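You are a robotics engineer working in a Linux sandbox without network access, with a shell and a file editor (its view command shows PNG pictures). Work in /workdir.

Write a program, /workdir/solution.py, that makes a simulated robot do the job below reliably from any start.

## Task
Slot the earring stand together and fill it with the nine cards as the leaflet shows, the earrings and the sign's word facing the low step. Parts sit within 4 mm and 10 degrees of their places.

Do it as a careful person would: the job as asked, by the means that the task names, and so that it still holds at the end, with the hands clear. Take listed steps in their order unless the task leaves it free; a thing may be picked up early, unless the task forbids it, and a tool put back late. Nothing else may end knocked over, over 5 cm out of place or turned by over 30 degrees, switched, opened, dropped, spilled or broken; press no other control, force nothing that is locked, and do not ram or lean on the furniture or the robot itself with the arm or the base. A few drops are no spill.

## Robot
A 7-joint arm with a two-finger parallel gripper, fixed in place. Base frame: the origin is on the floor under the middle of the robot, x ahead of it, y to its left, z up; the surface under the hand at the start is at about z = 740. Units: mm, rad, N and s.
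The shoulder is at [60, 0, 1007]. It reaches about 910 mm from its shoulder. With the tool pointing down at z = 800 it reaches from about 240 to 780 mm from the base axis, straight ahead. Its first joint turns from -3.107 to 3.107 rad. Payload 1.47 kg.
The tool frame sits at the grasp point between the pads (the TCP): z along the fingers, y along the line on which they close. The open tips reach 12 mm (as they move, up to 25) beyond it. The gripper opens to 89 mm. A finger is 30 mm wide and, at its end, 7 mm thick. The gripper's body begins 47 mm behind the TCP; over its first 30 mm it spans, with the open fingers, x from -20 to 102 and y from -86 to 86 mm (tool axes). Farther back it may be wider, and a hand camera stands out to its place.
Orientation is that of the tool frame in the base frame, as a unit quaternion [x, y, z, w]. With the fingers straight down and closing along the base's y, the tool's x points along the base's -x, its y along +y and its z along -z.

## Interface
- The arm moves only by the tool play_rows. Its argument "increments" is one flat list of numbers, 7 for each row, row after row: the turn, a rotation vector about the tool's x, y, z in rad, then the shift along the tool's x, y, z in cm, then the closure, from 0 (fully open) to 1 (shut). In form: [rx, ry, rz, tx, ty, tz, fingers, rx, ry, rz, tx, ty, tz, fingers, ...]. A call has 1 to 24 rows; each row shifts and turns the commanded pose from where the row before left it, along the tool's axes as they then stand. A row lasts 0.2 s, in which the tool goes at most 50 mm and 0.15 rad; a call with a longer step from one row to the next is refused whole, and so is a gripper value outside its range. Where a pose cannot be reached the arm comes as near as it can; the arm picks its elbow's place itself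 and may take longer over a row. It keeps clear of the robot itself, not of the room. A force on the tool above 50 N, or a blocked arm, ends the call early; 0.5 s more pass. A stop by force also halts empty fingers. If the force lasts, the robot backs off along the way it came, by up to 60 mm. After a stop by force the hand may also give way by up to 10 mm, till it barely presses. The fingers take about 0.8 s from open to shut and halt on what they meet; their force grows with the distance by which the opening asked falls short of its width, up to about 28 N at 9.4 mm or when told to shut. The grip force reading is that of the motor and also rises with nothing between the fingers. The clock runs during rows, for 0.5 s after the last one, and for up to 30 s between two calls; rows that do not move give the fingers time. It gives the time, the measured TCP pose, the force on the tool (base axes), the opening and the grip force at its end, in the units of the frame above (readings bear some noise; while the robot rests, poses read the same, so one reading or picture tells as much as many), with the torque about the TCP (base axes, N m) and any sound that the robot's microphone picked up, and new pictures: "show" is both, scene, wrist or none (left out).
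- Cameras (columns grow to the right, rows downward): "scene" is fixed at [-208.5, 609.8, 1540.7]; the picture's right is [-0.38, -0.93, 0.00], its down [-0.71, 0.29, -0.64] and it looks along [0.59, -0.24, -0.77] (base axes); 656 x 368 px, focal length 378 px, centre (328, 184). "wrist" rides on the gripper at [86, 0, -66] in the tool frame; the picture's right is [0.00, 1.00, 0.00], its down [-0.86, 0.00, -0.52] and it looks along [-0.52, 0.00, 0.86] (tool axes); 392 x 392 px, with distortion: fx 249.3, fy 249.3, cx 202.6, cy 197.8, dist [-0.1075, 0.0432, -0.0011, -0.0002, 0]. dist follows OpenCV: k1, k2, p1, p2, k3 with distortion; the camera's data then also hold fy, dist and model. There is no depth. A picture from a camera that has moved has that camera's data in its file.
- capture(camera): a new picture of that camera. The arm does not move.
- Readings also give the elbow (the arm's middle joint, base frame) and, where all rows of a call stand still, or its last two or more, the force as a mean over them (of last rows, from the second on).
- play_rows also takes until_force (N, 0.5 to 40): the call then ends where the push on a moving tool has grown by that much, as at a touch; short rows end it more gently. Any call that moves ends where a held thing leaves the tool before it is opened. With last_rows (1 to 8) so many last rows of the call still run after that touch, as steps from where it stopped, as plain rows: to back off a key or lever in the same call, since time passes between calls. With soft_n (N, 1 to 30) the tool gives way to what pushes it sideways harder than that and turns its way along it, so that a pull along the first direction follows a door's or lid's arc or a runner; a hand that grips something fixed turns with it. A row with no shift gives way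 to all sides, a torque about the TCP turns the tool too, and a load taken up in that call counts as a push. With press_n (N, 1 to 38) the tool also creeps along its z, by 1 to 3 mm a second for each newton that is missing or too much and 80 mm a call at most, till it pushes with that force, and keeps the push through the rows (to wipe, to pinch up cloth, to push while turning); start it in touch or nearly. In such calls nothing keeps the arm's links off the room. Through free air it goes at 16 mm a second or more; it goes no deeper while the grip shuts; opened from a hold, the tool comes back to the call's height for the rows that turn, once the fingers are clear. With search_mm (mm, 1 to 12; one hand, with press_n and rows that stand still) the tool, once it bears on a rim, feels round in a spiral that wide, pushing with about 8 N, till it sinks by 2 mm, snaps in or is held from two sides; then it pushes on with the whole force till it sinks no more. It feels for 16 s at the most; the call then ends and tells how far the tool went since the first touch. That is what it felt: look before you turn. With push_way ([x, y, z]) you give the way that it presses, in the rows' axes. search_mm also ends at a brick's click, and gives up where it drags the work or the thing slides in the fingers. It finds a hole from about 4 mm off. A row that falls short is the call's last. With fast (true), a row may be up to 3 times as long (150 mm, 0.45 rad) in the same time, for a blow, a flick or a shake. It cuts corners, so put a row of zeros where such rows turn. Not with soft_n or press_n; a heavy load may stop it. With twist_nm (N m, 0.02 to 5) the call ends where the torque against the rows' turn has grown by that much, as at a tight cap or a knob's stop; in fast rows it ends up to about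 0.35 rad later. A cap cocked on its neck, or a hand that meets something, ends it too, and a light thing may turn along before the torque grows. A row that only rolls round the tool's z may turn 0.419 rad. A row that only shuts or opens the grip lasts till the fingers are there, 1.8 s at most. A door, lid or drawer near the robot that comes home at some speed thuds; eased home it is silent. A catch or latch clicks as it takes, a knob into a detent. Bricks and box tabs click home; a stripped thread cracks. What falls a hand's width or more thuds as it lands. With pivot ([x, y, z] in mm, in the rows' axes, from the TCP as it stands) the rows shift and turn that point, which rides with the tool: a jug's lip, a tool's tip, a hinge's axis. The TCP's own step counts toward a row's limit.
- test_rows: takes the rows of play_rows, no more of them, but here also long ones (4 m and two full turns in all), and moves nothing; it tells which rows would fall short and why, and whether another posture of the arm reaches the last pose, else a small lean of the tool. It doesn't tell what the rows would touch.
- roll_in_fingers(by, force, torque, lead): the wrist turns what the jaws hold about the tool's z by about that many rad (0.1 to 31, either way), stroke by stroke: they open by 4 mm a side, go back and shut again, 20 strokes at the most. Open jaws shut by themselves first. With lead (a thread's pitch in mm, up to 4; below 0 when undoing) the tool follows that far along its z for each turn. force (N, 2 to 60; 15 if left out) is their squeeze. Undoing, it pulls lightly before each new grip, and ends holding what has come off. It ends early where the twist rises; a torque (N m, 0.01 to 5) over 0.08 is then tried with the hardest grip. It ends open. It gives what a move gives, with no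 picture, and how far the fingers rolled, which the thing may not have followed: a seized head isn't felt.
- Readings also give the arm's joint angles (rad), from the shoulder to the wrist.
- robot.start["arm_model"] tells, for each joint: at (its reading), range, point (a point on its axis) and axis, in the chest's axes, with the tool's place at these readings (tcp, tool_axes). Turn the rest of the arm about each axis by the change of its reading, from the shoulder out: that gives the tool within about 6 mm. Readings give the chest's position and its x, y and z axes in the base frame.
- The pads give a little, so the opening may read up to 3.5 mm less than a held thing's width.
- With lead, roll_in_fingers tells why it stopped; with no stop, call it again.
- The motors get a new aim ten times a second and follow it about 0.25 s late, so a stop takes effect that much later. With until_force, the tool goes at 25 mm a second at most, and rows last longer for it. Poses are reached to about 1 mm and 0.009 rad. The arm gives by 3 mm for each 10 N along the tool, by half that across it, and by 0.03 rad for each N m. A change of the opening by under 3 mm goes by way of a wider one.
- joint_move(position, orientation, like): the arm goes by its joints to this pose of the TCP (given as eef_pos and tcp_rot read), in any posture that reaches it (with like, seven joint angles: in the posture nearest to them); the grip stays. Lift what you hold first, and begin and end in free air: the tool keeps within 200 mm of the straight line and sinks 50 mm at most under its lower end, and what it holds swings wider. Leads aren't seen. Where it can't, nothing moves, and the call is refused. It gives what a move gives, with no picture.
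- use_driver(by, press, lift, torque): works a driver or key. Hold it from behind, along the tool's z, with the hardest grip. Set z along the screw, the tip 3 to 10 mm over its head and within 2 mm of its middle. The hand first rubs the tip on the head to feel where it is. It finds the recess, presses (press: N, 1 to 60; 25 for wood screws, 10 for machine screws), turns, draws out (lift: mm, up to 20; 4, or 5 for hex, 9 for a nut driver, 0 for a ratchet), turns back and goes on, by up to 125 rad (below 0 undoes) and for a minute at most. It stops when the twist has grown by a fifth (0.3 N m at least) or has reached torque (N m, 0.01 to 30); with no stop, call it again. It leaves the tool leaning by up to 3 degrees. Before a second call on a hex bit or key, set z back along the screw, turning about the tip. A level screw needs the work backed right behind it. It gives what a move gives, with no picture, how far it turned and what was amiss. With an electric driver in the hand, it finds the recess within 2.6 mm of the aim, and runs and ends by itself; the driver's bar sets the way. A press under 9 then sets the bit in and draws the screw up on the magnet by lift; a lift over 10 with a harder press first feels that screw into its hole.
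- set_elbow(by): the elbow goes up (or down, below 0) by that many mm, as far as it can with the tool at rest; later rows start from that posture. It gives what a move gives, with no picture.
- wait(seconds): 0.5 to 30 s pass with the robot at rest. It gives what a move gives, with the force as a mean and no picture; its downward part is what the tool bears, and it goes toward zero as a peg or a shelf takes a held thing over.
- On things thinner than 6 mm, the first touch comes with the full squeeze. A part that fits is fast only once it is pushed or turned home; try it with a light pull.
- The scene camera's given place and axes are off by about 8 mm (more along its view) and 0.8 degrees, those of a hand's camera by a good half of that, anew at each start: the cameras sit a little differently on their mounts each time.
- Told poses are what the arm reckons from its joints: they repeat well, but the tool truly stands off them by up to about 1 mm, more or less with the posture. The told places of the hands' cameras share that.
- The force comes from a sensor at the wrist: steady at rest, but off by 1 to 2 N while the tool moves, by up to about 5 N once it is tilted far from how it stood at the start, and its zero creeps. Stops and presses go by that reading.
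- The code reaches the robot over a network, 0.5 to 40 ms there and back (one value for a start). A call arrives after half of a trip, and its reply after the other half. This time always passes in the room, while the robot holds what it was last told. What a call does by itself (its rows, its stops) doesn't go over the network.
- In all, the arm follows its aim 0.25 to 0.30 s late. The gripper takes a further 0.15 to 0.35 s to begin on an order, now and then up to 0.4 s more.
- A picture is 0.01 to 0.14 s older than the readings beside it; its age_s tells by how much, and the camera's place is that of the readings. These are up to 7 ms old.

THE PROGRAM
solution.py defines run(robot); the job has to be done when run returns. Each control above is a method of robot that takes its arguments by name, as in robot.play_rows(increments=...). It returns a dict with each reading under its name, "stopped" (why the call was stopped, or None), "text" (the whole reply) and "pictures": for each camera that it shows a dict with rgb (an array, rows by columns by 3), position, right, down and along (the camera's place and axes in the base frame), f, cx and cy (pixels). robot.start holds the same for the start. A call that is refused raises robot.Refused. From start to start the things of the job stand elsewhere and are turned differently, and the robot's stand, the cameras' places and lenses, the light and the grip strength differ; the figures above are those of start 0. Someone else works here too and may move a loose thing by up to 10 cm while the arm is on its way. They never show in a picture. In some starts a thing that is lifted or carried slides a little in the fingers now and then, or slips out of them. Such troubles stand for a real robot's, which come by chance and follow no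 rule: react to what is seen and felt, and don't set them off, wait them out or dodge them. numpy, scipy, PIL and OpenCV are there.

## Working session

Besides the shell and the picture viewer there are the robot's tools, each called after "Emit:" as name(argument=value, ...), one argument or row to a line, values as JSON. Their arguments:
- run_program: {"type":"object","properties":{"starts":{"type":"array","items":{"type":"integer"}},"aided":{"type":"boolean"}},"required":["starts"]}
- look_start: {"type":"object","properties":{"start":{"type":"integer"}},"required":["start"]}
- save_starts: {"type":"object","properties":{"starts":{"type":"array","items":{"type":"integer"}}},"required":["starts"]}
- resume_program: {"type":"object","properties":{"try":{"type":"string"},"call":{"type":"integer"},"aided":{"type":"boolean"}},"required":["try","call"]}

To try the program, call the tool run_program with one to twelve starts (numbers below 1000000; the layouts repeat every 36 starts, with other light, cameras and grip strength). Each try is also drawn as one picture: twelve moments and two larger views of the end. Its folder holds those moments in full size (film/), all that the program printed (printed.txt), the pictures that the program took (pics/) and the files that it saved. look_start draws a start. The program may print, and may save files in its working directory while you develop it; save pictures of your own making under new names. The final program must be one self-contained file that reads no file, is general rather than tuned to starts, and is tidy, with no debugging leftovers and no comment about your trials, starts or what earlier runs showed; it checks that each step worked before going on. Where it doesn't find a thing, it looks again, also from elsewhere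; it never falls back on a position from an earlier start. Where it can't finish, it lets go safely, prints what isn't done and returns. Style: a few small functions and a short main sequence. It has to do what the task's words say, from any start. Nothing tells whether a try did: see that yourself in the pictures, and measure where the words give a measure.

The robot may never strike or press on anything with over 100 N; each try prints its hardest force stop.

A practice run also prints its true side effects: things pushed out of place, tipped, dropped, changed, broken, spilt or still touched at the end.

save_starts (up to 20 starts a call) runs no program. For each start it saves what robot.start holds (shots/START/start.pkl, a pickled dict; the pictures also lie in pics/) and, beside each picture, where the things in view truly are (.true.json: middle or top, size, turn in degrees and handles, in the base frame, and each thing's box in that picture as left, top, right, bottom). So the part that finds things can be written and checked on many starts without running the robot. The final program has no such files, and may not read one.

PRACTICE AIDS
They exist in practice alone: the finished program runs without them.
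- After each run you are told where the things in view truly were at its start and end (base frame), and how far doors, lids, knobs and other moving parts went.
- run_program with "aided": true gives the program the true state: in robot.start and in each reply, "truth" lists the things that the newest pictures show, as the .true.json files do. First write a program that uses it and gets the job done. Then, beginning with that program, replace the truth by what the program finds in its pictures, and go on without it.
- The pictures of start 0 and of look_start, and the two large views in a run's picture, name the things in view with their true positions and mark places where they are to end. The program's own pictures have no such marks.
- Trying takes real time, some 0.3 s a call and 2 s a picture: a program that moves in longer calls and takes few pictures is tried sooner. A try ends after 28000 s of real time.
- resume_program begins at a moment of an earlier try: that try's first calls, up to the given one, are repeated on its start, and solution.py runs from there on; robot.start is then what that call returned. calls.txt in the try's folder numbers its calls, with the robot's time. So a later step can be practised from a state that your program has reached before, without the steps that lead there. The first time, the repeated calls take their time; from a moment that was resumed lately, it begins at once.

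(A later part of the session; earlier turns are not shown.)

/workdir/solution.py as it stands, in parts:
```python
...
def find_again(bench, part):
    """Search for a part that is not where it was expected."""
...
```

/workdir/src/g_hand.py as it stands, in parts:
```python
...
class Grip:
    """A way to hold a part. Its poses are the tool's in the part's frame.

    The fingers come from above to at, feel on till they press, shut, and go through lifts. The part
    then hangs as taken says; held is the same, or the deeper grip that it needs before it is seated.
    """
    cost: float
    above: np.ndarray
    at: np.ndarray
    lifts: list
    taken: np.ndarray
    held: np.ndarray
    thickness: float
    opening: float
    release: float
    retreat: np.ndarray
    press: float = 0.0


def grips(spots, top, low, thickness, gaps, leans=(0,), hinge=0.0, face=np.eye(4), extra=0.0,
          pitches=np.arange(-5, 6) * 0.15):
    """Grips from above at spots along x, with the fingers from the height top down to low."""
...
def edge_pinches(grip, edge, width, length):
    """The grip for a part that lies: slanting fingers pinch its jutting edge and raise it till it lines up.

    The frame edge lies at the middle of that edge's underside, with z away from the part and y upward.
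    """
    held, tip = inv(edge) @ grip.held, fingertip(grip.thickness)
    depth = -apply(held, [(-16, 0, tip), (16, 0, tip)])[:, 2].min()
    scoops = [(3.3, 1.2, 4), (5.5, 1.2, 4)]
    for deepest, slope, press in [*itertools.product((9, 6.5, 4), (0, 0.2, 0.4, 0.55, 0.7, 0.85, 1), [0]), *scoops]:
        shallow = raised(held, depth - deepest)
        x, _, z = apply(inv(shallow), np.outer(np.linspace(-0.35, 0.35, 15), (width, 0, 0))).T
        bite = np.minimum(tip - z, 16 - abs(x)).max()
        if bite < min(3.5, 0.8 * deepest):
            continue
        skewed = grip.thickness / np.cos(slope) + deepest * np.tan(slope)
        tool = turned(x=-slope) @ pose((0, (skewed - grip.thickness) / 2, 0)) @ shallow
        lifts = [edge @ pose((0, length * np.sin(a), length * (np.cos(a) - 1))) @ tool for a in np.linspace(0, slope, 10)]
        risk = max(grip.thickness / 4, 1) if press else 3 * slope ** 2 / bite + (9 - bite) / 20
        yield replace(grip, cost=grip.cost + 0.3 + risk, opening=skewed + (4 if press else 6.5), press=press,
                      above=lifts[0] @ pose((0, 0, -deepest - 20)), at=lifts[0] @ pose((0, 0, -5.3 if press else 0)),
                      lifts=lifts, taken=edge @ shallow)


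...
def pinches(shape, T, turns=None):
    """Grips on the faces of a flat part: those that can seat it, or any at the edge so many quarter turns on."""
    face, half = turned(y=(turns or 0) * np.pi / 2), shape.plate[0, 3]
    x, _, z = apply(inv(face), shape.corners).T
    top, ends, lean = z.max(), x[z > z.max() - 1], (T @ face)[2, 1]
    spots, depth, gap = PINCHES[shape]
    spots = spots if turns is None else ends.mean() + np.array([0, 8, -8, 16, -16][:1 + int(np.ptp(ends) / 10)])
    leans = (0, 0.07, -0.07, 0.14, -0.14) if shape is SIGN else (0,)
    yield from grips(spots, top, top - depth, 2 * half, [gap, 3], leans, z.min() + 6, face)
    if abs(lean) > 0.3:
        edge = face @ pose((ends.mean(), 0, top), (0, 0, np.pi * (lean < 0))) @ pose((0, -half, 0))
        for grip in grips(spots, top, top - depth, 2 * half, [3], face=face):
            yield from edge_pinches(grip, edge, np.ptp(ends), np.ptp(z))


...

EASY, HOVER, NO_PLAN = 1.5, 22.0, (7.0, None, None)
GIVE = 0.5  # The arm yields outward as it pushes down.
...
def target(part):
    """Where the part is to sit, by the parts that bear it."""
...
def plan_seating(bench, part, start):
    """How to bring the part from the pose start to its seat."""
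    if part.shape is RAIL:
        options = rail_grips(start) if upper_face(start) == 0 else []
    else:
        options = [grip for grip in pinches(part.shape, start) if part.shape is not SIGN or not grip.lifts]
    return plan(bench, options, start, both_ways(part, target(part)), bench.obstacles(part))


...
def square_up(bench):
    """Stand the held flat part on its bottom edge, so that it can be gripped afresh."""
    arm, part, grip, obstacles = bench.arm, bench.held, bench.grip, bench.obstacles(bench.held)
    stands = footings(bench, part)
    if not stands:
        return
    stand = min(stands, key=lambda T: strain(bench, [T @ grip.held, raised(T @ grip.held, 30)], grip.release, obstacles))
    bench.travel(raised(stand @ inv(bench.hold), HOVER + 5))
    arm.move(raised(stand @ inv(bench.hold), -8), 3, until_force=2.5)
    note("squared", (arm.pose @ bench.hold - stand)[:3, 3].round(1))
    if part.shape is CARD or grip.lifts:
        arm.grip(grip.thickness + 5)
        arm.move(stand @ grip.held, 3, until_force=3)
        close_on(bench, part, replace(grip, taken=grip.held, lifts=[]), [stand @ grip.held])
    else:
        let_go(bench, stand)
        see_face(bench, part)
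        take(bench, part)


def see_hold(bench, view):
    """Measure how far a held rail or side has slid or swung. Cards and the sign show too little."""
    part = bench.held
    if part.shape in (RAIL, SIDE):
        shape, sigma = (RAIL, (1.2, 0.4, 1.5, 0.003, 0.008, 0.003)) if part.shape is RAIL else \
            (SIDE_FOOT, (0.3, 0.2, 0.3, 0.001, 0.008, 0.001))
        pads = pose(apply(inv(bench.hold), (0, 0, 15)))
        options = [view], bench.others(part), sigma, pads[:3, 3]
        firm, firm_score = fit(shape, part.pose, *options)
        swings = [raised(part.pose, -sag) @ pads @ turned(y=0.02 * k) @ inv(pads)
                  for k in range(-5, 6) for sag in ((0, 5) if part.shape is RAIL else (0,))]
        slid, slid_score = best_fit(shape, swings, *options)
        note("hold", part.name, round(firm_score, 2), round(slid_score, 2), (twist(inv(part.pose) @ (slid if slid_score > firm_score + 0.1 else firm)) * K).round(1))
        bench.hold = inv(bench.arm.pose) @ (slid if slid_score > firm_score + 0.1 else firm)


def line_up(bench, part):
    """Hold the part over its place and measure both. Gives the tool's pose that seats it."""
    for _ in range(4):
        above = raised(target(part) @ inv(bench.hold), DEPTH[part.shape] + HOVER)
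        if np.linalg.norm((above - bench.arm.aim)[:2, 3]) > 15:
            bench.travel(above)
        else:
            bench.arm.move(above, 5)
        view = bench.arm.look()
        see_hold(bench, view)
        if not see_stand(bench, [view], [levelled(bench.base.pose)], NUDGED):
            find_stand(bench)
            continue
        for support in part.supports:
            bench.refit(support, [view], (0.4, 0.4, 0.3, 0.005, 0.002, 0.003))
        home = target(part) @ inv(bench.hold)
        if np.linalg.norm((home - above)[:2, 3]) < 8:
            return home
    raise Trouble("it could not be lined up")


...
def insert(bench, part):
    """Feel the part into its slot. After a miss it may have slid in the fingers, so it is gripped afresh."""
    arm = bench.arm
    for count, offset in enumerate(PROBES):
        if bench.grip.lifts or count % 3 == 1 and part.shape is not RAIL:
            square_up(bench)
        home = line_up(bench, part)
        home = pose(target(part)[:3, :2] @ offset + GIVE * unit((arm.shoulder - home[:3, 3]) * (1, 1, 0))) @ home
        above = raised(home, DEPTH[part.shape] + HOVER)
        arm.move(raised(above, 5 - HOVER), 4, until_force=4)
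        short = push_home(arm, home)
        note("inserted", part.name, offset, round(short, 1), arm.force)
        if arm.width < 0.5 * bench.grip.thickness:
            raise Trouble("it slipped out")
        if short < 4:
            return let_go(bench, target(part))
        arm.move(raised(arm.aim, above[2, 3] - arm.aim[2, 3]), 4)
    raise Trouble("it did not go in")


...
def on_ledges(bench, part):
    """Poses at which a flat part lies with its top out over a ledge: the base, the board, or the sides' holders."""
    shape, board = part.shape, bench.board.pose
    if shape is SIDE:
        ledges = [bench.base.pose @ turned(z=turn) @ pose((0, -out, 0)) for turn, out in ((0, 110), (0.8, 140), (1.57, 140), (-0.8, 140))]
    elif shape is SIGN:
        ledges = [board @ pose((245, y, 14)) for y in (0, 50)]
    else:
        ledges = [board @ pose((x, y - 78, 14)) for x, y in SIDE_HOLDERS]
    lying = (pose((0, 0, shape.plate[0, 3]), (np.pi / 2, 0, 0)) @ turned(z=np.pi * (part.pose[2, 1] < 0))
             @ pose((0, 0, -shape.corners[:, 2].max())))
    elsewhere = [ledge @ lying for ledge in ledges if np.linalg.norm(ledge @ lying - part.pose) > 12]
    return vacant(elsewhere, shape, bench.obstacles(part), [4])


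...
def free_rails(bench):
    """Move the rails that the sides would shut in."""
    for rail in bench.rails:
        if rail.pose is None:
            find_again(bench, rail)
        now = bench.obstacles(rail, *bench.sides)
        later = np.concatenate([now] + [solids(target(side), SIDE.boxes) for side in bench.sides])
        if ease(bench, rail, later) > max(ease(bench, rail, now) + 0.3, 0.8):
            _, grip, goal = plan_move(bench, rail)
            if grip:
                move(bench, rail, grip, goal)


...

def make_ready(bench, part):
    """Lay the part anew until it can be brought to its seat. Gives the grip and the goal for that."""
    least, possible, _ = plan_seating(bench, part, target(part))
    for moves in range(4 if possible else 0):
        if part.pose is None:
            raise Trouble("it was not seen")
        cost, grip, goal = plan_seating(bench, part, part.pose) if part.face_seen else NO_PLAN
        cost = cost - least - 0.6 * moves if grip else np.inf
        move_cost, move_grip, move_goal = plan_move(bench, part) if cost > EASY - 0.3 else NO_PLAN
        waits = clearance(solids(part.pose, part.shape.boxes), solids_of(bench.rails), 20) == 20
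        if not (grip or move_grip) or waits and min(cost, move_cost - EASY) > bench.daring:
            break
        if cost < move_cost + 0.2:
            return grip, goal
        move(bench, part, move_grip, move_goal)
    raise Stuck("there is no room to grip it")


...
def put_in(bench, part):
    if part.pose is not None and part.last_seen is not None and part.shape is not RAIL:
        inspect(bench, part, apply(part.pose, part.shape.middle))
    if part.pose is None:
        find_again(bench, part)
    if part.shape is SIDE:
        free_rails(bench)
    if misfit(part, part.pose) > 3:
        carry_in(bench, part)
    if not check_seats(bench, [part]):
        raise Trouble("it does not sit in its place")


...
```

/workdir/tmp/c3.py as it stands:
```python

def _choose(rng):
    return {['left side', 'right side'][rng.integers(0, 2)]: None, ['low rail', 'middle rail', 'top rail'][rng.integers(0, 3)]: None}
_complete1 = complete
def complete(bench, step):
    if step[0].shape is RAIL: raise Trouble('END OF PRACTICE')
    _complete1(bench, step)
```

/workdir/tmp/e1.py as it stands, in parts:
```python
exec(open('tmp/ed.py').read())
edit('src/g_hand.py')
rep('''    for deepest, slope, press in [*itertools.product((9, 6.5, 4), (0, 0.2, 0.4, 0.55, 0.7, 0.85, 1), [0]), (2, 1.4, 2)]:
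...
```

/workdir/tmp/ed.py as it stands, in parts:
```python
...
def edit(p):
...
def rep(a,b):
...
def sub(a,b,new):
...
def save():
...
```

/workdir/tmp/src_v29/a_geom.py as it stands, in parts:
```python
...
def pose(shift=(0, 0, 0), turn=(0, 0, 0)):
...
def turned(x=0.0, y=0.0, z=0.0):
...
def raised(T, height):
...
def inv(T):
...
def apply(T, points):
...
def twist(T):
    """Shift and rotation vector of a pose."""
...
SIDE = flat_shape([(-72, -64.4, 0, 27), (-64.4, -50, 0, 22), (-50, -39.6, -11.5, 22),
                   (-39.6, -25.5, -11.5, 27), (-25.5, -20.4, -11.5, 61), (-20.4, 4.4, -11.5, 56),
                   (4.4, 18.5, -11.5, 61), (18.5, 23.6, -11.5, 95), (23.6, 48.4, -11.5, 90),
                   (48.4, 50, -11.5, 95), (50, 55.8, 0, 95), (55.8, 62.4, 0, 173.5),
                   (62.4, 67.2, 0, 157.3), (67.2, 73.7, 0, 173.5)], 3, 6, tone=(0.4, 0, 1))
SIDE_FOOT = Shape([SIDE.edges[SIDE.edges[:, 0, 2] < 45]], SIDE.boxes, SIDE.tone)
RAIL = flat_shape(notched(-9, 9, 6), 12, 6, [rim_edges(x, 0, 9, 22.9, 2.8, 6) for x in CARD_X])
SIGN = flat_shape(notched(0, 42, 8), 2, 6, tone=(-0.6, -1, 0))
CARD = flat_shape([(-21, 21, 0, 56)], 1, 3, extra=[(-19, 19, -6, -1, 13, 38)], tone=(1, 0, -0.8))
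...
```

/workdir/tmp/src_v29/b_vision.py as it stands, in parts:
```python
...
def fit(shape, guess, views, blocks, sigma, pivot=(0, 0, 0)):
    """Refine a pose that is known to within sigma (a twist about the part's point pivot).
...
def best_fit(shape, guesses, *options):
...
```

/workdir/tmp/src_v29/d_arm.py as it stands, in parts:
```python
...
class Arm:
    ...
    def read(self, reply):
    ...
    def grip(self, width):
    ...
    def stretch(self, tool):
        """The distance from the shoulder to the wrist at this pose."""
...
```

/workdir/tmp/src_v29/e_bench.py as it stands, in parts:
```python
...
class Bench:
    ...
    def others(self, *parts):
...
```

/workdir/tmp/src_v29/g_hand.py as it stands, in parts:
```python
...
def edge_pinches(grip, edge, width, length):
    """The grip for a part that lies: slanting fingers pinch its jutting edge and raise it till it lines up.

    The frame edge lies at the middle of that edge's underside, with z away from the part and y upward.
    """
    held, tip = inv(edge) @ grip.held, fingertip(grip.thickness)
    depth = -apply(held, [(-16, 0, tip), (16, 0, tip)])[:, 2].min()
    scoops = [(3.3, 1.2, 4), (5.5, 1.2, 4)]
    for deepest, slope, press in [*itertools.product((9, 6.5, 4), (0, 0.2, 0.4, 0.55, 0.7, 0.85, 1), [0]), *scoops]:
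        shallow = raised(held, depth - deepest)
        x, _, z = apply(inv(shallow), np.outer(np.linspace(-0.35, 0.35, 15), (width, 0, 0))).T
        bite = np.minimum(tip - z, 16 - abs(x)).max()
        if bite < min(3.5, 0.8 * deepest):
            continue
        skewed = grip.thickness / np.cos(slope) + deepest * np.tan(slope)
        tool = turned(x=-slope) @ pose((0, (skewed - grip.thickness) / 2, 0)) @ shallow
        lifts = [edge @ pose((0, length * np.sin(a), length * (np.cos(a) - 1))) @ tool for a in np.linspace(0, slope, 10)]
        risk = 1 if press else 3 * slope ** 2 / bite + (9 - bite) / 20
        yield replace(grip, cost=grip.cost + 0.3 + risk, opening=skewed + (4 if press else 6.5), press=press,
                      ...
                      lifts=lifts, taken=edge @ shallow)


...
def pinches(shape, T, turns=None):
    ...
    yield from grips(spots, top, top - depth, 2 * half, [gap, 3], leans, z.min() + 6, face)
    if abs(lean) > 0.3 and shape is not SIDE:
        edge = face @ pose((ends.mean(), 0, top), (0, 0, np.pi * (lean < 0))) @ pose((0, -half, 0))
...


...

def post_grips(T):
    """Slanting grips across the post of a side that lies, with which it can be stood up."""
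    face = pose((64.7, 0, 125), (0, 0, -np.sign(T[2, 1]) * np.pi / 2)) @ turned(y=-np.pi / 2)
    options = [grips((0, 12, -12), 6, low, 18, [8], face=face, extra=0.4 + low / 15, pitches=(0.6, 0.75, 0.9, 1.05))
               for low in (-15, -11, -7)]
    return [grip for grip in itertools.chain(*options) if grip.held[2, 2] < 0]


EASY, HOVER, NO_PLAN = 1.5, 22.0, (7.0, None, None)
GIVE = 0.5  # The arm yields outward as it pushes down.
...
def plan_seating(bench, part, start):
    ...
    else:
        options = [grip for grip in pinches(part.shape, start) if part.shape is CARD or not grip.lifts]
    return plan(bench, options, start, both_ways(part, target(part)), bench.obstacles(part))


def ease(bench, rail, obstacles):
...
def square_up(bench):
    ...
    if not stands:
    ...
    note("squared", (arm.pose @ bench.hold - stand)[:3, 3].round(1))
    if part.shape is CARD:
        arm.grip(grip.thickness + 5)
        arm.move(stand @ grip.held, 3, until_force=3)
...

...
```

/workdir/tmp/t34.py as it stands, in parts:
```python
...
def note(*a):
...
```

```bash
cd /workdir && python - <<'E'
exec(open('tmp/ed.py').read())
edit('src/g_hand.py')
rep("risk = max(grip.thickness / 4, 1) if press else","risk = 1 if press else")
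rep("    if abs(lean) > 0.3:","    if abs(lean) > 0.3 and shape is not SIDE:")
rep("""if part.shape is not SIGN or not grip.lifts]
""","""if part.shape is CARD or not grip.lifts]
    if part.shape is SIDE and abs(start[2, 1]) > 0.5:
        options += post_grips(start)
""")
rep("""    if part.shape is CARD or grip.lifts:
        arm.grip(grip.thickness + 5)""","""    if part.shape is CARD:
        arm.grip(grip.thickness + 5)""")
rep("EASY, HOVER",'''def post_grips(T):
    """Slanting grips across the post of a side that lies, with which it can be turned upright."""
    face = pose((64.7, 0, 122), (0, 0, -np.sign(T[2, 1]) * np.pi / 2)) @ turned(y=-np.pi / 2)
    options = [grips((0, 12, -12), 6, low, 18, [8], face=face, extra=0.2 + low / 15, pitches=(0.9, 1.05))
               for low in (-15, -11)]
    return [replace(grip, slanting=True) for grip in itertools.chain(*options) if grip.held[2, 2] < 0]


EASY, HOVER''')
rep("    press: float = 0.0\n","    press: float = 0.0\n    slanting: bool = False\n")
rep("((0, 110), (0.8, 140), (1.57, 140), (-0.8, 140))","((0, 160), (0.8, 180), (1.57, 190), (-0.8, 180))")
rep("count % 3 == 1 and part.shape is not RAIL:","count % 3 == 1 and part.shape is not RAIL and not bench.grip.slanting:")
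sub("def see_hold(bench, view):","def line_up",'''def see_hold(bench, view):
    """Measure how far a held rail or side has slid or swung. Cards and the sign show too little."""
    part = bench.held
    if part.shape is RAIL:
        shape, sigma = RAIL, (1.2, 0.4, 1.5, 0.003, 0.008, 0.003)
    elif bench.grip.slanting:
        shape, sigma = SIDE, (0.5, 1.5, 2, 0.025, 0.008, 0.015)
    elif part.shape is SIDE:
        shape, sigma = SIDE_FOOT, (0.3, 0.2, 0.3, 0.001, 0.008, 0.001)
    else:
        return
    pads = pose(apply(inv(bench.hold), (0, 0, 15)))
    options = [view], bench.others(part), sigma, pads[:3, 3]
    firm, firm_score = fit(shape, part.pose, *options)
    swings = [raised(part.pose, -sag) @ pads @ turned(y=0.02 * k) @ inv(pads)
              for k in range(-5, 6) for sag in ((0, 5) if part.shape is RAIL else (0,))]
    slid, slid_score = best_fit(shape, swings, *options)
    note("hold", part.name, round(firm_score, 2), round(slid_score, 2), (twist(inv(part.pose) @ (slid if slid_score > firm_score + 0.1 else firm)) * K).round(1))
    bench.hold = inv(bench.arm.pose) @ (slid if slid_score > firm_score + 0.1 else firm)


''')
rep("def make_ready(bench, part):",'''def choose_side(bench):
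    """Keep the nearer slot for a side that has fallen: the slanting hand may not reach the other."""
    near, far = sorted(bench.sides, key=lambda side: bench.arm.stretch(target(side)))
    if not near.seated and not near.lost and not far.lost and far.pose[2, 2] < 0.8 < near.pose[2, 2]:
        near.pose, far.pose = far.pose, near.pose
        near.last_seen, far.last_seen = far.last_seen, near.last_seen


def make_ready(bench, part):''')
rep("""    if part.shape is SIDE:
        free_rails(bench)""","""    if part.shape is SIDE:
        choose_side(bench)
        free_rails(bench)""")
save()
E
OMP_NUM_THREADS=1 python tmp/t52.py 0 > tmp/a.txt & OMP_NUM_THREADS=1 python tmp/t52.py 1; wait; cat tmp/a.txt;  OMP_NUM_THREADS=1 python tmp/t42.py 041_start150:69 041_start151:76 041_start152:49 041_start152:70 041_start152:92 041_start153:67 041_start155:49 041_start156:65 041_start157:65 041_start157:87; grep -B6 "TROUBLE it has been moved" runs/042_start15[25]/notes.txt | grep -v "stops so far" | cut -c15-150; grep -A3 "^65 spot\|^65 *true" runs/042_start157/notes.txt runs/041_start151/notes.txt | grep "spot\|true" | cut -c15-150
```

```text
0 [  97. -572.] 7.0 7.0 7.0 7.0 | 0.5 0.6 0.6 7.0 | 0.5 0.5 0.5 0.6 | 0.5 0.6 0.6 0
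3 [ 147. -523.] 1.1 0.9 7.0 1.0 | 0.5 0.8 0.6 7.0 | 0.7 0.5 0.5 0.6 | 0.5 0.8 0.6 0
11 [  47. -573.] 0.7 0.8 7.0 0.8 | 0.5 0.6 0.6 7.0 | 0.5 0.5 0.8 0.6 | 0.5 0.6 0.6 0
19 [  47. -472.] 7.0 0.5 7.0 0.6 | 7.0 1.4 0.6 7.0 | 7.0 0.5 0.5 0.6 | 7.0 1.4 0.6 0
22 [  97. -473.] 7.0 0.5 7.0 0.6 | 1.0 7.0 0.6 7.0 | 7.0 0.5 0.5 0.6 | 1.0 7.0 0.6 0
2 [ 205. -505.] 7.0 7.0 7.0 7.0 | 0.5 1.0 0.6 7.0 | 0.7 0.5 0.5 0.6 | 0.5 1.0 0.6 0
10 [ 197. -573.] 7.0 7.0 7.0 7.0 | 0.5 0.6 0.6 7.0 | 0.5 0.5 0.5 0.6 | 0.5 0.6 0.6 0
12 [  48. -523.] 0.8 0.5 7.0 0.6 | 0.6 0.6 0.6 7.0 | 0.8 0.5 0.5 0.6 | 0.6 0.6 0.6 0
21 [ 198. -522.] 7.0 7.0 7.0 7.0 | 0.5 0.7 0.6 7.0 | 0.5 0.5 0.5 0.6 | 0.5 0.7 0.6 0
041_start150:69 right side [104.  66.  25.] | seat    -    | move 2.13 t27 s0.00 o43 z[-0.2 -0.2 -1. ] e[0. 0.] [-15. -54.  21.] 0s
041_start151:76 right side [100.  71.  24.] | seat 0.90 t18 s0.00 o34 z[ 0.6 -0.1 -0.8] e[-0.  0.] | move 1.34 t18 s0.00 o34 z[-0.3  0.  -1. ] e[0. 0.] [-15. -53.  21.] 0s
041_start152:49 left side [68. 66. 21.] | seat 3.64 t18 s0.00 o34 z[ 0.8  0.1 -0.6] e[-0.  0.] | move 1.10 t72 s0.00 o86 z[-0. -0. -1.] e[0. 0.] [-16. -52.  20.] 0s
041_start152:70 left side [  6. -51.  21.] | seat 0.53 t18 s0.00 o34 z[ 0.   0.8 -0.6] e[-0.  0.] | move 1.06 t72 s0.00 o86 z[ 0. -0. -1.] e[0. 0.] [-16. -52.  20.] 0s
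041_start152:92 left side [-13. -67.  26.] | seat    -    | move 1.35 t18 s0.00 o34 z[-0.   0.3 -1. ] e[0. 0.] [-42. -62.  20.] 0s
041_start153:67 right side [106.  52.  23.] | seat    -    | move 3.84 t27 s0.00 o43 z[-0.3 -0.  -1. ] e[0. 0.] [-15. -53.  21.] 0s
041_start155:49 left side [82. 85. 19.] | seat    -    | move 1.31 t72 s0.00 o86 z[-0. -0. -1.] e[0. 0.] [-16. -53.  21.] 0s
041_start156:65 right side [156.  55.  14.] | seat    -    | move 1.12 t72 s0.00 o86 z[ 0.1  0.  -1. ] e[0. 0.] [ 41. -62.  20.] 0s
041_start157:65 right side [95. 42. 26.] | seat    -    | move 1.33 t18 s0.00 o34 z[-0.3  0.  -1. ] e[0. 0.] [-15. -53.  21.] 0s
041_start157:87 right side [96. 18. 21.] | seat 0.49 t18 s0.00 o34 z[-0.8 -0.  -0.6] e[-0.  0.] | move 1.05 t72 s0.00 o86 z[ 0.  0. -1.] e[0. 0.] [83. 15. 20.] 0s
152/notes.txt-154   fit see_face SIDE 0.18 [ 4.8  0.9 -0.   0.2 -0.   0. ]
152/notes.txt-157   fit see_face SIDE 0.15 [ 4.9  0.5  0.  -0.1  0.   0.2]
152/notes.txt:157 TROUBLE it has been moved

155/notes.txt-126    push 12.8 [0.9 0.1 0.3]
155/notes.txt-127    push 12.7 [ 0.1 -0.1  0. ]
155/notes.txt-127 inserted right side (0, 0) 12.7 [-0.5 -0.2  0.4]
155/notes.txt-130 squared [-0.7  0.3 18.1]
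155/notes.txt-134   fit see_face SIDE 0.4 [-7.8  2.6  0.3 -1.3 -0.1  2.1]
155/notes.txt-137   fit see_face SIDE 0.35 [-8.6 -1.2 -0.1 -0.  -0.  -1.5]
155/notes.txt:137 TROUBLE it has been moved
157/notes.txt:65 spot right side 0.15 [293. 158.  96.  89. -87.  22.]
157/notes.txt:65   true right side [([-85.0, 1.0, 98.0], 0), ([318.0, 52.0, 98.0], 18)] seen None
157/notes.txt-76 spot right side 0.59 [293.  56.  21.  17.  10.  88.]
157/notes.txt-76   true right side [([-85.0, 1.0, 98.0], 0), ([318.0, 52.0, 98.0], 18)] seen (array([318.,  50.,  98.]), 18, np.float64(
151/notes.txt:65 spot right side 0.16 [128.  28.  11.  63. 102.  95.]
151/notes.txt:65   true right side [([-86.0, 0.0, 98.0], 0), ([83.0, 59.0, 27.0], 75)] seen None
151/notes.txt-76 spot right side 0.72 [161.  43.   7. -64. -51.  68.]
151/notes.txt-76   true right side [([-86.0, 0.0, 98.0], 0), ([83.0, 59.0, 27.0], 75)] seen (array([84., 59., 28.]), 75, np.float64(-0.9
```

```bash
cd /workdir && python - <<'E'
exec(open('tmp/ed.py').read())
edit('src/g_hand.py')
rep('''    if not near.seated and not near.lost and not far.lost and far.pose''','''    if not near.seated and far.pose''')
rep("""    if part.pose is None:
        find_again(bench, part)
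    if part.shape is SIDE:
""","""    for needed in bench.sides + bench.rails if part.shape is SIDE else [part]:
        if needed.pose is None:
            find_again(bench, needed)
    if part.shape is SIDE:
""")
rep("""        if rail.pose is None:
            find_again(bench, rail)
        now =""","""        now =""")
edit('tmp/slip.py')
rep("> 230","> 140")
save()
E
cat src/*.py tmp/dbg.py tmp/slip.py tmp/c3.py > solution.py
```

```text
(no output)
```

Emit:
run_program(
  starts=[150,152,153,155,156,158],
  aided=true,
)

```text
start 150: the program ran to its end; ended at 313 s after 117 calls; force stops 0; side effects: none; picture: runs/043_start150/film.png
truly, at the start (base frame, mm): stepped side middle [575.0, 370.0, 847.0], turned -45.0 degrees; stepped side middle [639.0, 306.0, 847.0], turned -45.0 degrees; slotted rail middle [434.0, 154.0, 749.0], turned 134.0 degrees; red disc earring card middle [148.0, 579.0, 786.0], turned -45.0 degrees; teal disc earring card middle [231.0, 574.0, 786.0], turned -45.0 degrees; yellow disc earring card middle [65.0, 584.0, 786.0], turned -45.0 degrees; slotted rail middle [519.0, 189.0, 761.0], turned 138.0 degrees; teal drop earring card middle [143.0, 662.0, 786.0], turned -45.0 degrees; yellow drop earring card middle [153.0, 496.0, 786.0], turned -45.0 degrees; red drop earring card middle [192.0, 535.0, 786.0], turned -45.0 degrees; slotted rail middle [596.0, 334.0, 761.0], turned 40.0 degrees; yellow bar earring card middle [109.0, 540.0, 786.0], turned -45.0 degrees; red bar earring card middle [104.0, 623.0, 786.0], turned -45.0 degrees; teal bar earring card middle [187.0, 618.0, 786.0], turned -45.0 degrees; earrings sign middle [272.0, 689.0, 773.0], turned -45.0 degrees; earring stand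 board middle [378.0, 456.0, 753.0], turned -45.0 degrees
truly, at the end (base frame, mm): stepped side middle [456.0, 415.0, 851.0], turned -44.0 degrees; stepped side middle [335.0, 535.0, 851.0], turned -45.0 degrees; slotted rail middle [434.0, 154.0, 749.0], turned 134.0 degrees; red disc earring card middle [147.0, 578.0, 785.0], turned -45.0 degrees; teal disc earring card middle [230.0, 574.0, 785.0], turned -45.0 degrees; yellow disc earring card middle [64.0, 583.0, 785.0], turned -45.0 degrees; slotted rail middle [519.0, 190.0, 761.0], turned 138.0 degrees; teal drop earring card middle [142.0, 661.0, 785.0], turned -45.0 degrees; yellow drop earring card middle [152.0, 495.0, 785.0], turned -45.0 degrees; red drop earring card middle [191.0, 534.0, 785.0], turned -45.0 degrees; slotted rail middle [596.0, 334.0, 761.0], turned 40.0 degrees; yellow bar earring card middle [108.0, 539.0, 785.0], turned -45.0 degrees; red bar earring card middle [103.0, 622.0, 785.0], turned -45.0 degrees; teal bar earring card middle [186.0, 617.0, 785.0], turned -45.0 degrees; earrings sign middle [272.0, 689.0, 773.0], turned -45.0 degrees; earring stand base middle [396.0, 475.0, 761.0], turned -45.0 degrees
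left side: it slipped out
END OF PRACTICE
Not done: low rail, middle rail, top rail, yellow disc, teal disc, red disc, red drop, yellow drop, teal drop, teal bar, red bar, yellow bar, sign

start 152: the program ran to its end; ended at 296 s after 111 calls; force stops 0; side effects: none; picture: runs/043_start152/film.png
truly, at the start (base frame, mm): stepped side middle [504.0, 370.0, 847.0], turned -45.0 degrees; stepped side middle [568.0, 306.0, 847.0], turned -45.0 degrees; slotted rail middle [385.0, 187.0, 761.0], turned -45.0 degrees; red disc earring card middle [77.0, 579.0, 786.0], turned -45.0 degrees; teal disc earring card middle [160.0, 574.0, 786.0], turned -45.0 degrees; yellow disc earring card middle [-5.0, 584.0, 786.0], turned -45.0 degrees; slotted rail middle [424.0, 226.0, 761.0], turned -45.0 degrees; teal drop earring card middle [72.0, 662.0, 786.0], turned -45.0 degrees; yellow drop earring card middle [82.0, 496.0, 786.0], turned -45.0 degrees; red drop earring card middle [121.0, 535.0, 786.0], turned -45.0 degrees; slotted rail middle [462.0, 264.0, 761.0], turned -45.0 degrees; yellow bar earring card middle [38.0, 540.0, 786.0], turned -45.0 degrees; red bar earring card middle [33.0, 623.0, 786.0], turned -45.0 degrees; teal bar earring card middle [116.0, 618.0, 786.0], turned -45.0 degrees; earrings sign middle [202.0, 689.0, 773.0], turned -45.0 degrees; earring stand board middle [308.0, 456.0, 753.0], turned -45.0 degrees
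truly, at the end (base frame, mm): stepped side middle [265.0, 534.0, 851.0], turned -45.0 degrees; stepped side middle [385.0, 414.0, 851.0], turned -45.0 degrees; slotted rail middle [385.0, 187.0, 761.0], turned -45.0 degrees; red disc earring card middle [76.0, 578.0, 785.0], turned -45.0 degrees; teal disc earring card middle [159.0, 574.0, 785.0], turned -45.0 degrees; yellow disc earring card middle [-6.0, 583.0, 785.0], turned -45.0 degrees; slotted rail middle [424.0, 226.0, 761.0], turned -45.0 degrees; teal drop earring card middle [71.0, 661.0, 785.0], turned -45.0 degrees; yellow drop earring card middle [81.0, 495.0, 785.0], turned -45.0 degrees; red drop earring card middle [120.0, 534.0, 785.0], turned -45.0 degrees; slotted rail middle [462.0, 264.0, 761.0], turned -45.0 degrees; yellow bar earring card middle [37.0, 539.0, 785.0], turned -45.0 degrees; red bar earring card middle [32.0, 622.0, 785.0], turned -45.0 degrees; teal bar earring card middle [115.0, 617.0, 785.0], turned -45.0 degrees; earrings sign middle [202.0, 689.0, 773.0], turned -45.0 degrees; earring stand base middle [325.0, 474.0, 761.0], turned -45.0 degrees
right side: it slipped out
END OF PRACTICE
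Not done: low rail, middle rail, top rail, yellow disc, teal disc, red disc, red drop, yellow drop, teal drop, teal bar, red bar, yellow bar, sign

start 153: the program ran to its end; ended at 340 s after 122 calls; force stops 0; side effects: none; picture: runs/043_start153/film.png
truly, at the start (base frame, mm): stepped side middle [610.0, 405.0, 847.0], turned -45.0 degrees; stepped side middle [674.0, 342.0, 847.0], turned -45.0 degrees; slotted rail middle [491.0, 223.0, 761.0], turned -45.0 degrees; red disc earring card middle [183.0, 615.0, 786.0], turned -45.0 degrees; teal disc earring card middle [266.0, 610.0, 786.0], turned -45.0 degrees; yellow disc earring card middle [101.0, 620.0, 786.0], turned -45.0 degrees; slotted rail middle [595.0, 205.0, 761.0], turned 131.0 degrees; teal drop earring card middle [178.0, 697.0, 786.0], turned -45.0 degrees; yellow drop earring card middle [188.0, 532.0, 786.0], turned -45.0 degrees; red drop earring card middle [227.0, 571.0, 786.0], turned -45.0 degrees; slotted rail middle [680.0, 392.0, 761.0], turned 43.0 degrees; yellow bar earring card middle [144.0, 576.0, 786.0], turned -45.0 degrees; red bar earring card middle [139.0, 658.0, 786.0], turned -45.0 degrees; teal bar earring card middle [222.0, 653.0, 786.0], turned -45.0 degrees; earrings sign middle [308.0, 725.0, 773.0], turned -45.0 degrees
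truly, at the end (base frame, mm): stepped side middle [371.0, 569.0, 851.0], turned -45.0 degrees; stepped side middle [492.0, 449.0, 851.0], turned -45.0 degrees; slotted rail middle [491.0, 223.0, 761.0], turned -45.0 degrees; red disc earring card middle [183.0, 614.0, 785.0], turned -45.0 degrees; teal disc earring card middle [265.0, 609.0, 785.0], turned -45.0 degrees; yellow disc earring card middle [100.0, 619.0, 785.0], turned -45.0 degrees; slotted rail middle [595.0, 205.0, 761.0], turned 131.0 degrees; teal drop earring card middle [177.0, 696.0, 785.0], turned -45.0 degrees; yellow drop earring card middle [187.0, 531.0, 785.0], turned -45.0 degrees; red drop earring card middle [226.0, 570.0, 785.0], turned -45.0 degrees; slotted rail middle [680.0, 392.0, 761.0], turned 43.0 degrees; yellow bar earring card middle [143.0, 575.0, 785.0], turned -45.0 degrees; red bar earring card middle [138.0, 658.0, 785.0], turned -45.0 degrees; teal bar earring card middle [221.0, 653.0, 785.0], turned -45.0 degrees; earrings sign middle [308.0, 725.0, 773.0], turned -45.0 degrees; earring stand base middle [431.0, 509.0, 761.0], turned -45.0 degrees
right side: it slipped out
END OF PRACTICE
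Not done: low rail, middle rail, top rail, yellow disc, teal disc, red disc, red drop, yellow drop, teal drop, teal bar, red bar, yellow bar, sign

start 155: the program ran to its end; ended at 257 s after 96 calls; force stops 0; side effects: none; picture: runs/043_start155/film.png
truly, at the start (base frame, mm): stepped side middle [610.0, 334.0, 847.0], turned -45.0 degrees; stepped side middle [674.0, 271.0, 847.0], turned -45.0 degrees; slotted rail middle [537.0, 114.0, 761.0], turned 141.0 degrees; red disc earring card middle [183.0, 544.0, 786.0], turned -45.0 degrees; teal disc earring card middle [266.0, 539.0, 786.0], turned -45.0 degrees; yellow disc earring card middle [101.0, 549.0, 786.0], turned -45.0 degrees; slotted rail middle [530.0, 190.0, 761.0], turned -45.0 degrees; teal drop earring card middle [178.0, 626.0, 786.0], turned -45.0 degrees; yellow drop earring card middle [188.0, 461.0, 786.0], turned -45.0 degrees; red drop earring card middle [227.0, 500.0, 786.0], turned -45.0 degrees; slotted rail middle [568.0, 228.0, 761.0], turned -45.0 degrees; yellow bar earring card middle [144.0, 505.0, 786.0], turned -45.0 degrees; red bar earring card middle [139.0, 588.0, 786.0], turned -45.0 degrees; teal bar earring card middle [222.0, 583.0, 786.0], turned -45.0 degrees; earrings sign middle [308.0, 654.0, 773.0], turned -45.0 degrees; earring stand board middle [414.0, 421.0, 753.0], turned -45.0 degrees
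truly, at the end (base frame, mm): stepped side middle [371.0, 498.0, 851.0], turned -45.0 degrees; stepped side middle [492.0, 378.0, 851.0], turned -45.0 degrees; slotted rail middle [537.0, 114.0, 761.0], turned 141.0 degrees; red disc earring card middle [183.0, 543.0, 785.0], turned -45.0 degrees; teal disc earring card middle [265.0, 538.0, 785.0], turned -45.0 degrees; yellow disc earring card middle [100.0, 548.0, 785.0], turned -45.0 degrees; slotted rail middle [530.0, 190.0, 761.0], turned -45.0 degrees; teal drop earring card middle [177.0, 626.0, 785.0], turned -45.0 degrees; yellow drop earring card middle [187.0, 460.0, 785.0], turned -45.0 degrees; red drop earring card middle [226.0, 499.0, 785.0], turned -45.0 degrees; slotted rail middle [568.0, 228.0, 761.0], turned -45.0 degrees; yellow bar earring card middle [143.0, 504.0, 785.0], turned -45.0 degrees; red bar earring card middle [138.0, 587.0, 785.0], turned -45.0 degrees; teal bar earring card middle [221.0, 582.0, 785.0], turned -45.0 degrees; earrings sign middle [308.0, 654.0, 773.0], turned -45.0 degrees; earring stand base middle [431.0, 438.0, 761.0], turned -45.0 degrees
right side: it slipped out
END OF PRACTICE
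Not done: low rail, middle rail, top rail, yellow disc, teal disc, red disc, red drop, yellow drop, teal drop, teal bar, red bar, yellow bar, sign

start 156: the program ran to its end; ended at 367 s after 131 calls; force stops 0; side effects: none; picture: runs/043_start156/film.png
truly, at the start (base frame, mm): stepped side middle [575.0, 299.0, 847.0], turned -45.0 degrees; stepped side middle [639.0, 235.0, 847.0], turned -45.0 degrees; slotted rail middle [456.0, 117.0, 761.0], turned -45.0 degrees; red disc earring card middle [148.0, 509.0, 786.0], turned -45.0 degrees; teal disc earring card middle [231.0, 504.0, 786.0], turned -45.0 degrees; yellow disc earring card middle [65.0, 514.0, 786.0], turned -45.0 degrees; slotted rail middle [494.0, 155.0, 761.0], turned -45.0 degrees; teal drop earring card middle [143.0, 591.0, 786.0], turned -45.0 degrees; yellow drop earring card middle [153.0, 426.0, 786.0], turned -45.0 degrees; red drop earring card middle [192.0, 465.0, 786.0], turned -45.0 degrees; slotted rail middle [532.0, 193.0, 761.0], turned -45.0 degrees; yellow bar earring card middle [109.0, 470.0, 786.0], turned -45.0 degrees; red bar earring card middle [104.0, 552.0, 786.0], turned -45.0 degrees; teal bar earring card middle [187.0, 547.0, 786.0], turned -45.0 degrees; earrings sign middle [272.0, 619.0, 773.0], turned -45.0 degrees; earring stand base middle [396.0, 403.0, 761.0], turned -45.0 degrees
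truly, at the end (base frame, mm): stepped side middle [456.0, 343.0, 851.0], turned -45.0 degrees; stepped side middle [336.0, 463.0, 851.0], turned -45.0 degrees; slotted rail middle [456.0, 117.0, 761.0], turned -45.0 degrees; red disc earring card middle [147.0, 508.0, 785.0], turned -45.0 degrees; teal disc earring card middle [230.0, 503.0, 785.0], turned -45.0 degrees; yellow disc earring card middle [64.0, 513.0, 785.0], turned -45.0 degrees; slotted rail middle [494.0, 155.0, 761.0], turned -45.0 degrees; teal drop earring card middle [142.0, 590.0, 785.0], turned -45.0 degrees; yellow drop earring card middle [152.0, 425.0, 785.0], turned -45.0 degrees; red drop earring card middle [191.0, 464.0, 785.0], turned -45.0 degrees; slotted rail middle [532.0, 193.0, 761.0], turned -45.0 degrees; yellow bar earring card middle [108.0, 469.0, 785.0], turned -45.0 degrees; red bar earring card middle [103.0, 551.0, 785.0], turned -45.0 degrees; teal bar earring card middle [186.0, 546.0, 785.0], turned -45.0 degrees; earrings sign middle [272.0, 619.0, 773.0], turned -45.0 degrees; earring stand base middle [396.0, 403.0, 761.0], turned -45.0 degrees
left side: it slipped out
END OF PRACTICE
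Not done: low rail, middle rail, top rail, yellow disc, teal disc, red disc, red drop, yellow drop, teal drop, teal bar, red bar, yellow bar, sign

start 158: the program ran to its end; ended at 297 s after 110 calls; force stops 0; side effects: none; picture: runs/043_start158/film.png
truly, at the start (base frame, mm): stepped side middle [575.0, 441.0, 847.0], turned -45.0 degrees; stepped side middle [639.0, 377.0, 847.0], turned -45.0 degrees; slotted rail middle [456.0, 258.0, 761.0], turned -45.0 degrees; red disc earring card middle [148.0, 650.0, 786.0], turned -45.0 degrees; teal disc earring card middle [231.0, 645.0, 786.0], turned -45.0 degrees; yellow disc earring card middle [65.0, 655.0, 786.0], turned -45.0 degrees; slotted rail middle [513.0, 284.0, 761.0], turned 138.0 degrees; teal drop earring card middle [143.0, 733.0, 786.0], turned -45.0 degrees; yellow drop earring card middle [153.0, 567.0, 786.0], turned -45.0 degrees; red drop earring card middle [192.0, 606.0, 786.0], turned -45.0 degrees; slotted rail middle [532.0, 334.0, 761.0], turned -45.0 degrees; yellow bar earring card middle [109.0, 611.0, 786.0], turned -45.0 degrees; red bar earring card middle [104.0, 694.0, 786.0], turned -45.0 degrees; teal bar earring card middle [187.0, 689.0, 786.0], turned -45.0 degrees; earrings sign middle [272.0, 760.0, 773.0], turned -45.0 degrees; earring stand board middle [378.0, 527.0, 753.0], turned -45.0 degrees
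truly, at the end (base frame, mm): stepped side middle [336.0, 605.0, 851.0], turned -45.0 degrees; stepped side middle [456.0, 484.0, 851.0], turned -45.0 degrees; slotted rail middle [456.0, 258.0, 761.0], turned -45.0 degrees; red disc earring card middle [147.0, 649.0, 785.0], turned -45.0 degrees; teal disc earring card middle [230.0, 644.0, 785.0], turned -45.0 degrees; slotted rail middle [513.0, 284.0, 761.0], turned 138.0 degrees; yellow drop earring card middle [152.0, 566.0, 785.0], turned -45.0 degrees; red drop earring card middle [191.0, 605.0, 785.0], turned -45.0 degrees; slotted rail middle [532.0, 334.0, 761.0], turned -45.0 degrees; yellow bar earring card middle [108.0, 610.0, 785.0], turned -45.0 degrees; teal bar earring card middle [186.0, 688.0, 785.0], turned -45.0 degrees; earrings sign middle [272.0, 760.0, 773.0], turned -45.0 degrees; earring stand base middle [396.0, 544.0, 761.0], turned -45.0 degrees; earring stand board middle [378.0, 527.0, 753.0], turned -45.0 degrees; earring stand leaflet middle [644.0, 665.0, 873.0], turned -44.0 degrees
right side: it slipped out
END OF PRACTICE
Not done: low rail, middle rail, top rail, yellow disc, teal disc, red disc, red drop, yellow drop, teal drop, teal bar, red bar, yellow bar, sign
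```

```bash
cd /workdir && cp -r src tmp/src_v30 && wc src/*.py && cat tmp/build.sh && cat tmp/dbg.py | head -120 && ls runs | tail -20
```

```text
  256  1488 10101 src/a_geom.py
  202  1375 10508 src/b_vision.py
  191  1335  9275 src/c_search.py
  128   677  5924 src/d_arm.py
  127   834  6874 src/e_bench.py
  279  1790 13866 src/f_survey.py
  606  3904 28935 src/g_hand.py
 1789 11403 85483 total
cd /workdir; cat src/*.py tmp/dbg.py > solution.py; python -m pyflakes solution.py 2>/dev/null | head


import pickle as _pickle
K = np.array([1, 1, 1, 57.3, 57.3, 57.3])
_notes = None
def note(*a):
    print(_rec.n, *a, file=_notes, flush=True)
class _Rec:
    def __init__(s, r):
        s._r = r; s.start = r.start; s.Refused = r.Refused; s._f = open('log.pkl', 'wb'); _pickle.dump(('start', {}, r.start), s._f); s.n = 0
        s.fits = open('fits.pkl', 'wb')
    def __getattr__(s, name):
        def call(**kw):
            try:
                out = getattr(s._r, name)(**kw)
            except s.Refused as e:
                note('   # REFUSED', name, e); s.n += 1; _pickle.dump((name, kw, {'refused': str(e)}), s._f); raise
            s.n += 1
            _pickle.dump((name, kw, out), s._f); s._f.flush(); s.last = out
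            extra = [l for l in out['text'].split('\n') if l.split(':')[0] not in ('time','eef_pos','tcp_rot','force','moment','gripper_width','gripper_force','joint angles','elbow','chest position','chest axes',"joints allow a turn about the tool's z of",'taken','mean force')]
            extra = [l[:110] for l in extra if 'as much as was asked' not in l]
            if extra: note('   #', name, out.get('time'), extra)
            if name == 'capture' and out.get('truth') and _bench.held:
                p = _bench.held; T = _bench.arm.pose @ _bench.hold; c = apply(T, (p.shape.corners.min(0) + p.shape.corners.max(0)) / 2)
                key = p.name if p.shape is CARD else p.name.split()[-1]
                x = min([x for x in out['truth'] if key in x['name']], key=lambda x: np.linalg.norm(x['centre'] - c), default=None)
                if x: note('  held truth', p.name, (T[:3, :3].T @ (x['centre'] - c)).round(1), x['tilt'], round(np.degrees(np.arccos(min(T[2, 2], 1))), 1))
            return out
        return call
_names = {id(SIDE_FOOT): 'SIDE', id(BASE): 'BASE', id(SIDE): 'SIDE', id(RAIL): 'RAIL', id(SIGN): 'SIGN', id(CARD): 'CARD', id(BOARD): 'BOARD'}
_fit = fit
def fit(shape, guess, views, blocks, sigma, pivot=(0, 0, 0), *a, **k):
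    import sys
    T, score = _fit(shape, guess, views, blocks, sigma, pivot, *a, **k)
    f = sys._getframe(1); who = f.f_code.co_name
    while who in ('refit', '<listcomp>', '<genexpr>', 'best_fit'): f = f.f_back; who = f.f_code.co_name
    nm = _names.get(id(shape), 'STAND')
    _pickle.dump(dict(n=_rec.n, who=who, shape=nm, geom=(shape.edges, shape.boxes) if nm == 'STAND' else None, guess=guess, T=T, score=score, views=[(v.call, v.pose) for v in views], blocks=blocks.astype('f4'), sigma=sigma, pivot=pivot, mat=_bench.mat, board=_bench.board.pose), _rec.fits); _rec.fits.flush()
    if who not in ('find_mount', 'fit_rail', 'name_cards', 'check_seat', 'survey', 'see_hold', 'spot', 'looks_seated'):
        note('  fit', who, nm, round(score, 2), (twist(inv(guess @ pose(pivot)) @ T @ pose(pivot)) * K).round(1))
    return T, score
_look = Arm.look
def _look2(self):
    v = _look(self); v.call = _rec.n; return v
Arm.look = _look2
_binit = Bench.__init__
def _binit2(self, robot):
    global _bench
    _binit(self, robot); _bench = self
Bench.__init__ = _binit2
_tinit = Trouble.__init__
Trouble.__init__ = lambda s, *a: (note('TROUBLE', *a), _tinit(s, *a))[1]
def _saving(fn):
    def wrapped(bench, part, *a):
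        b = bench
        if not b.held: _pickle.dump(dict(n=_rec.n, name=part.name, at=fn.__name__, mount=b.arm.mount, scene=getattr(b, 'scene_mount', None), mat=b.mat, closure=b.arm.closure, parts=[(p.pose, p.seated, p.last_seen, p.face_seen) for p in b.parts]), _states); _states.flush()
        return fn(bench, part, *a)
    return wrapped
put_in, pick = _saving(put_in), _saving(pick)
_run = run
def run(robot):
    global _rec, _notes, _states
    _states = open('states.pkl', 'wb')
    np.set_printoptions(suppress=True, linewidth=200)
    _notes = open('notes.txt', 'w')
    _rec = _Rec(robot)
    _run(_rec)
041_start150
041_start151
041_start152
041_start153
041_start154
041_start155
041_start156
041_start157
042_start150
042_start152
042_start153
042_start155
042_start156
042_start157
043_start150
043_start152
043_start153
043_start155
043_start156
043_start158
```

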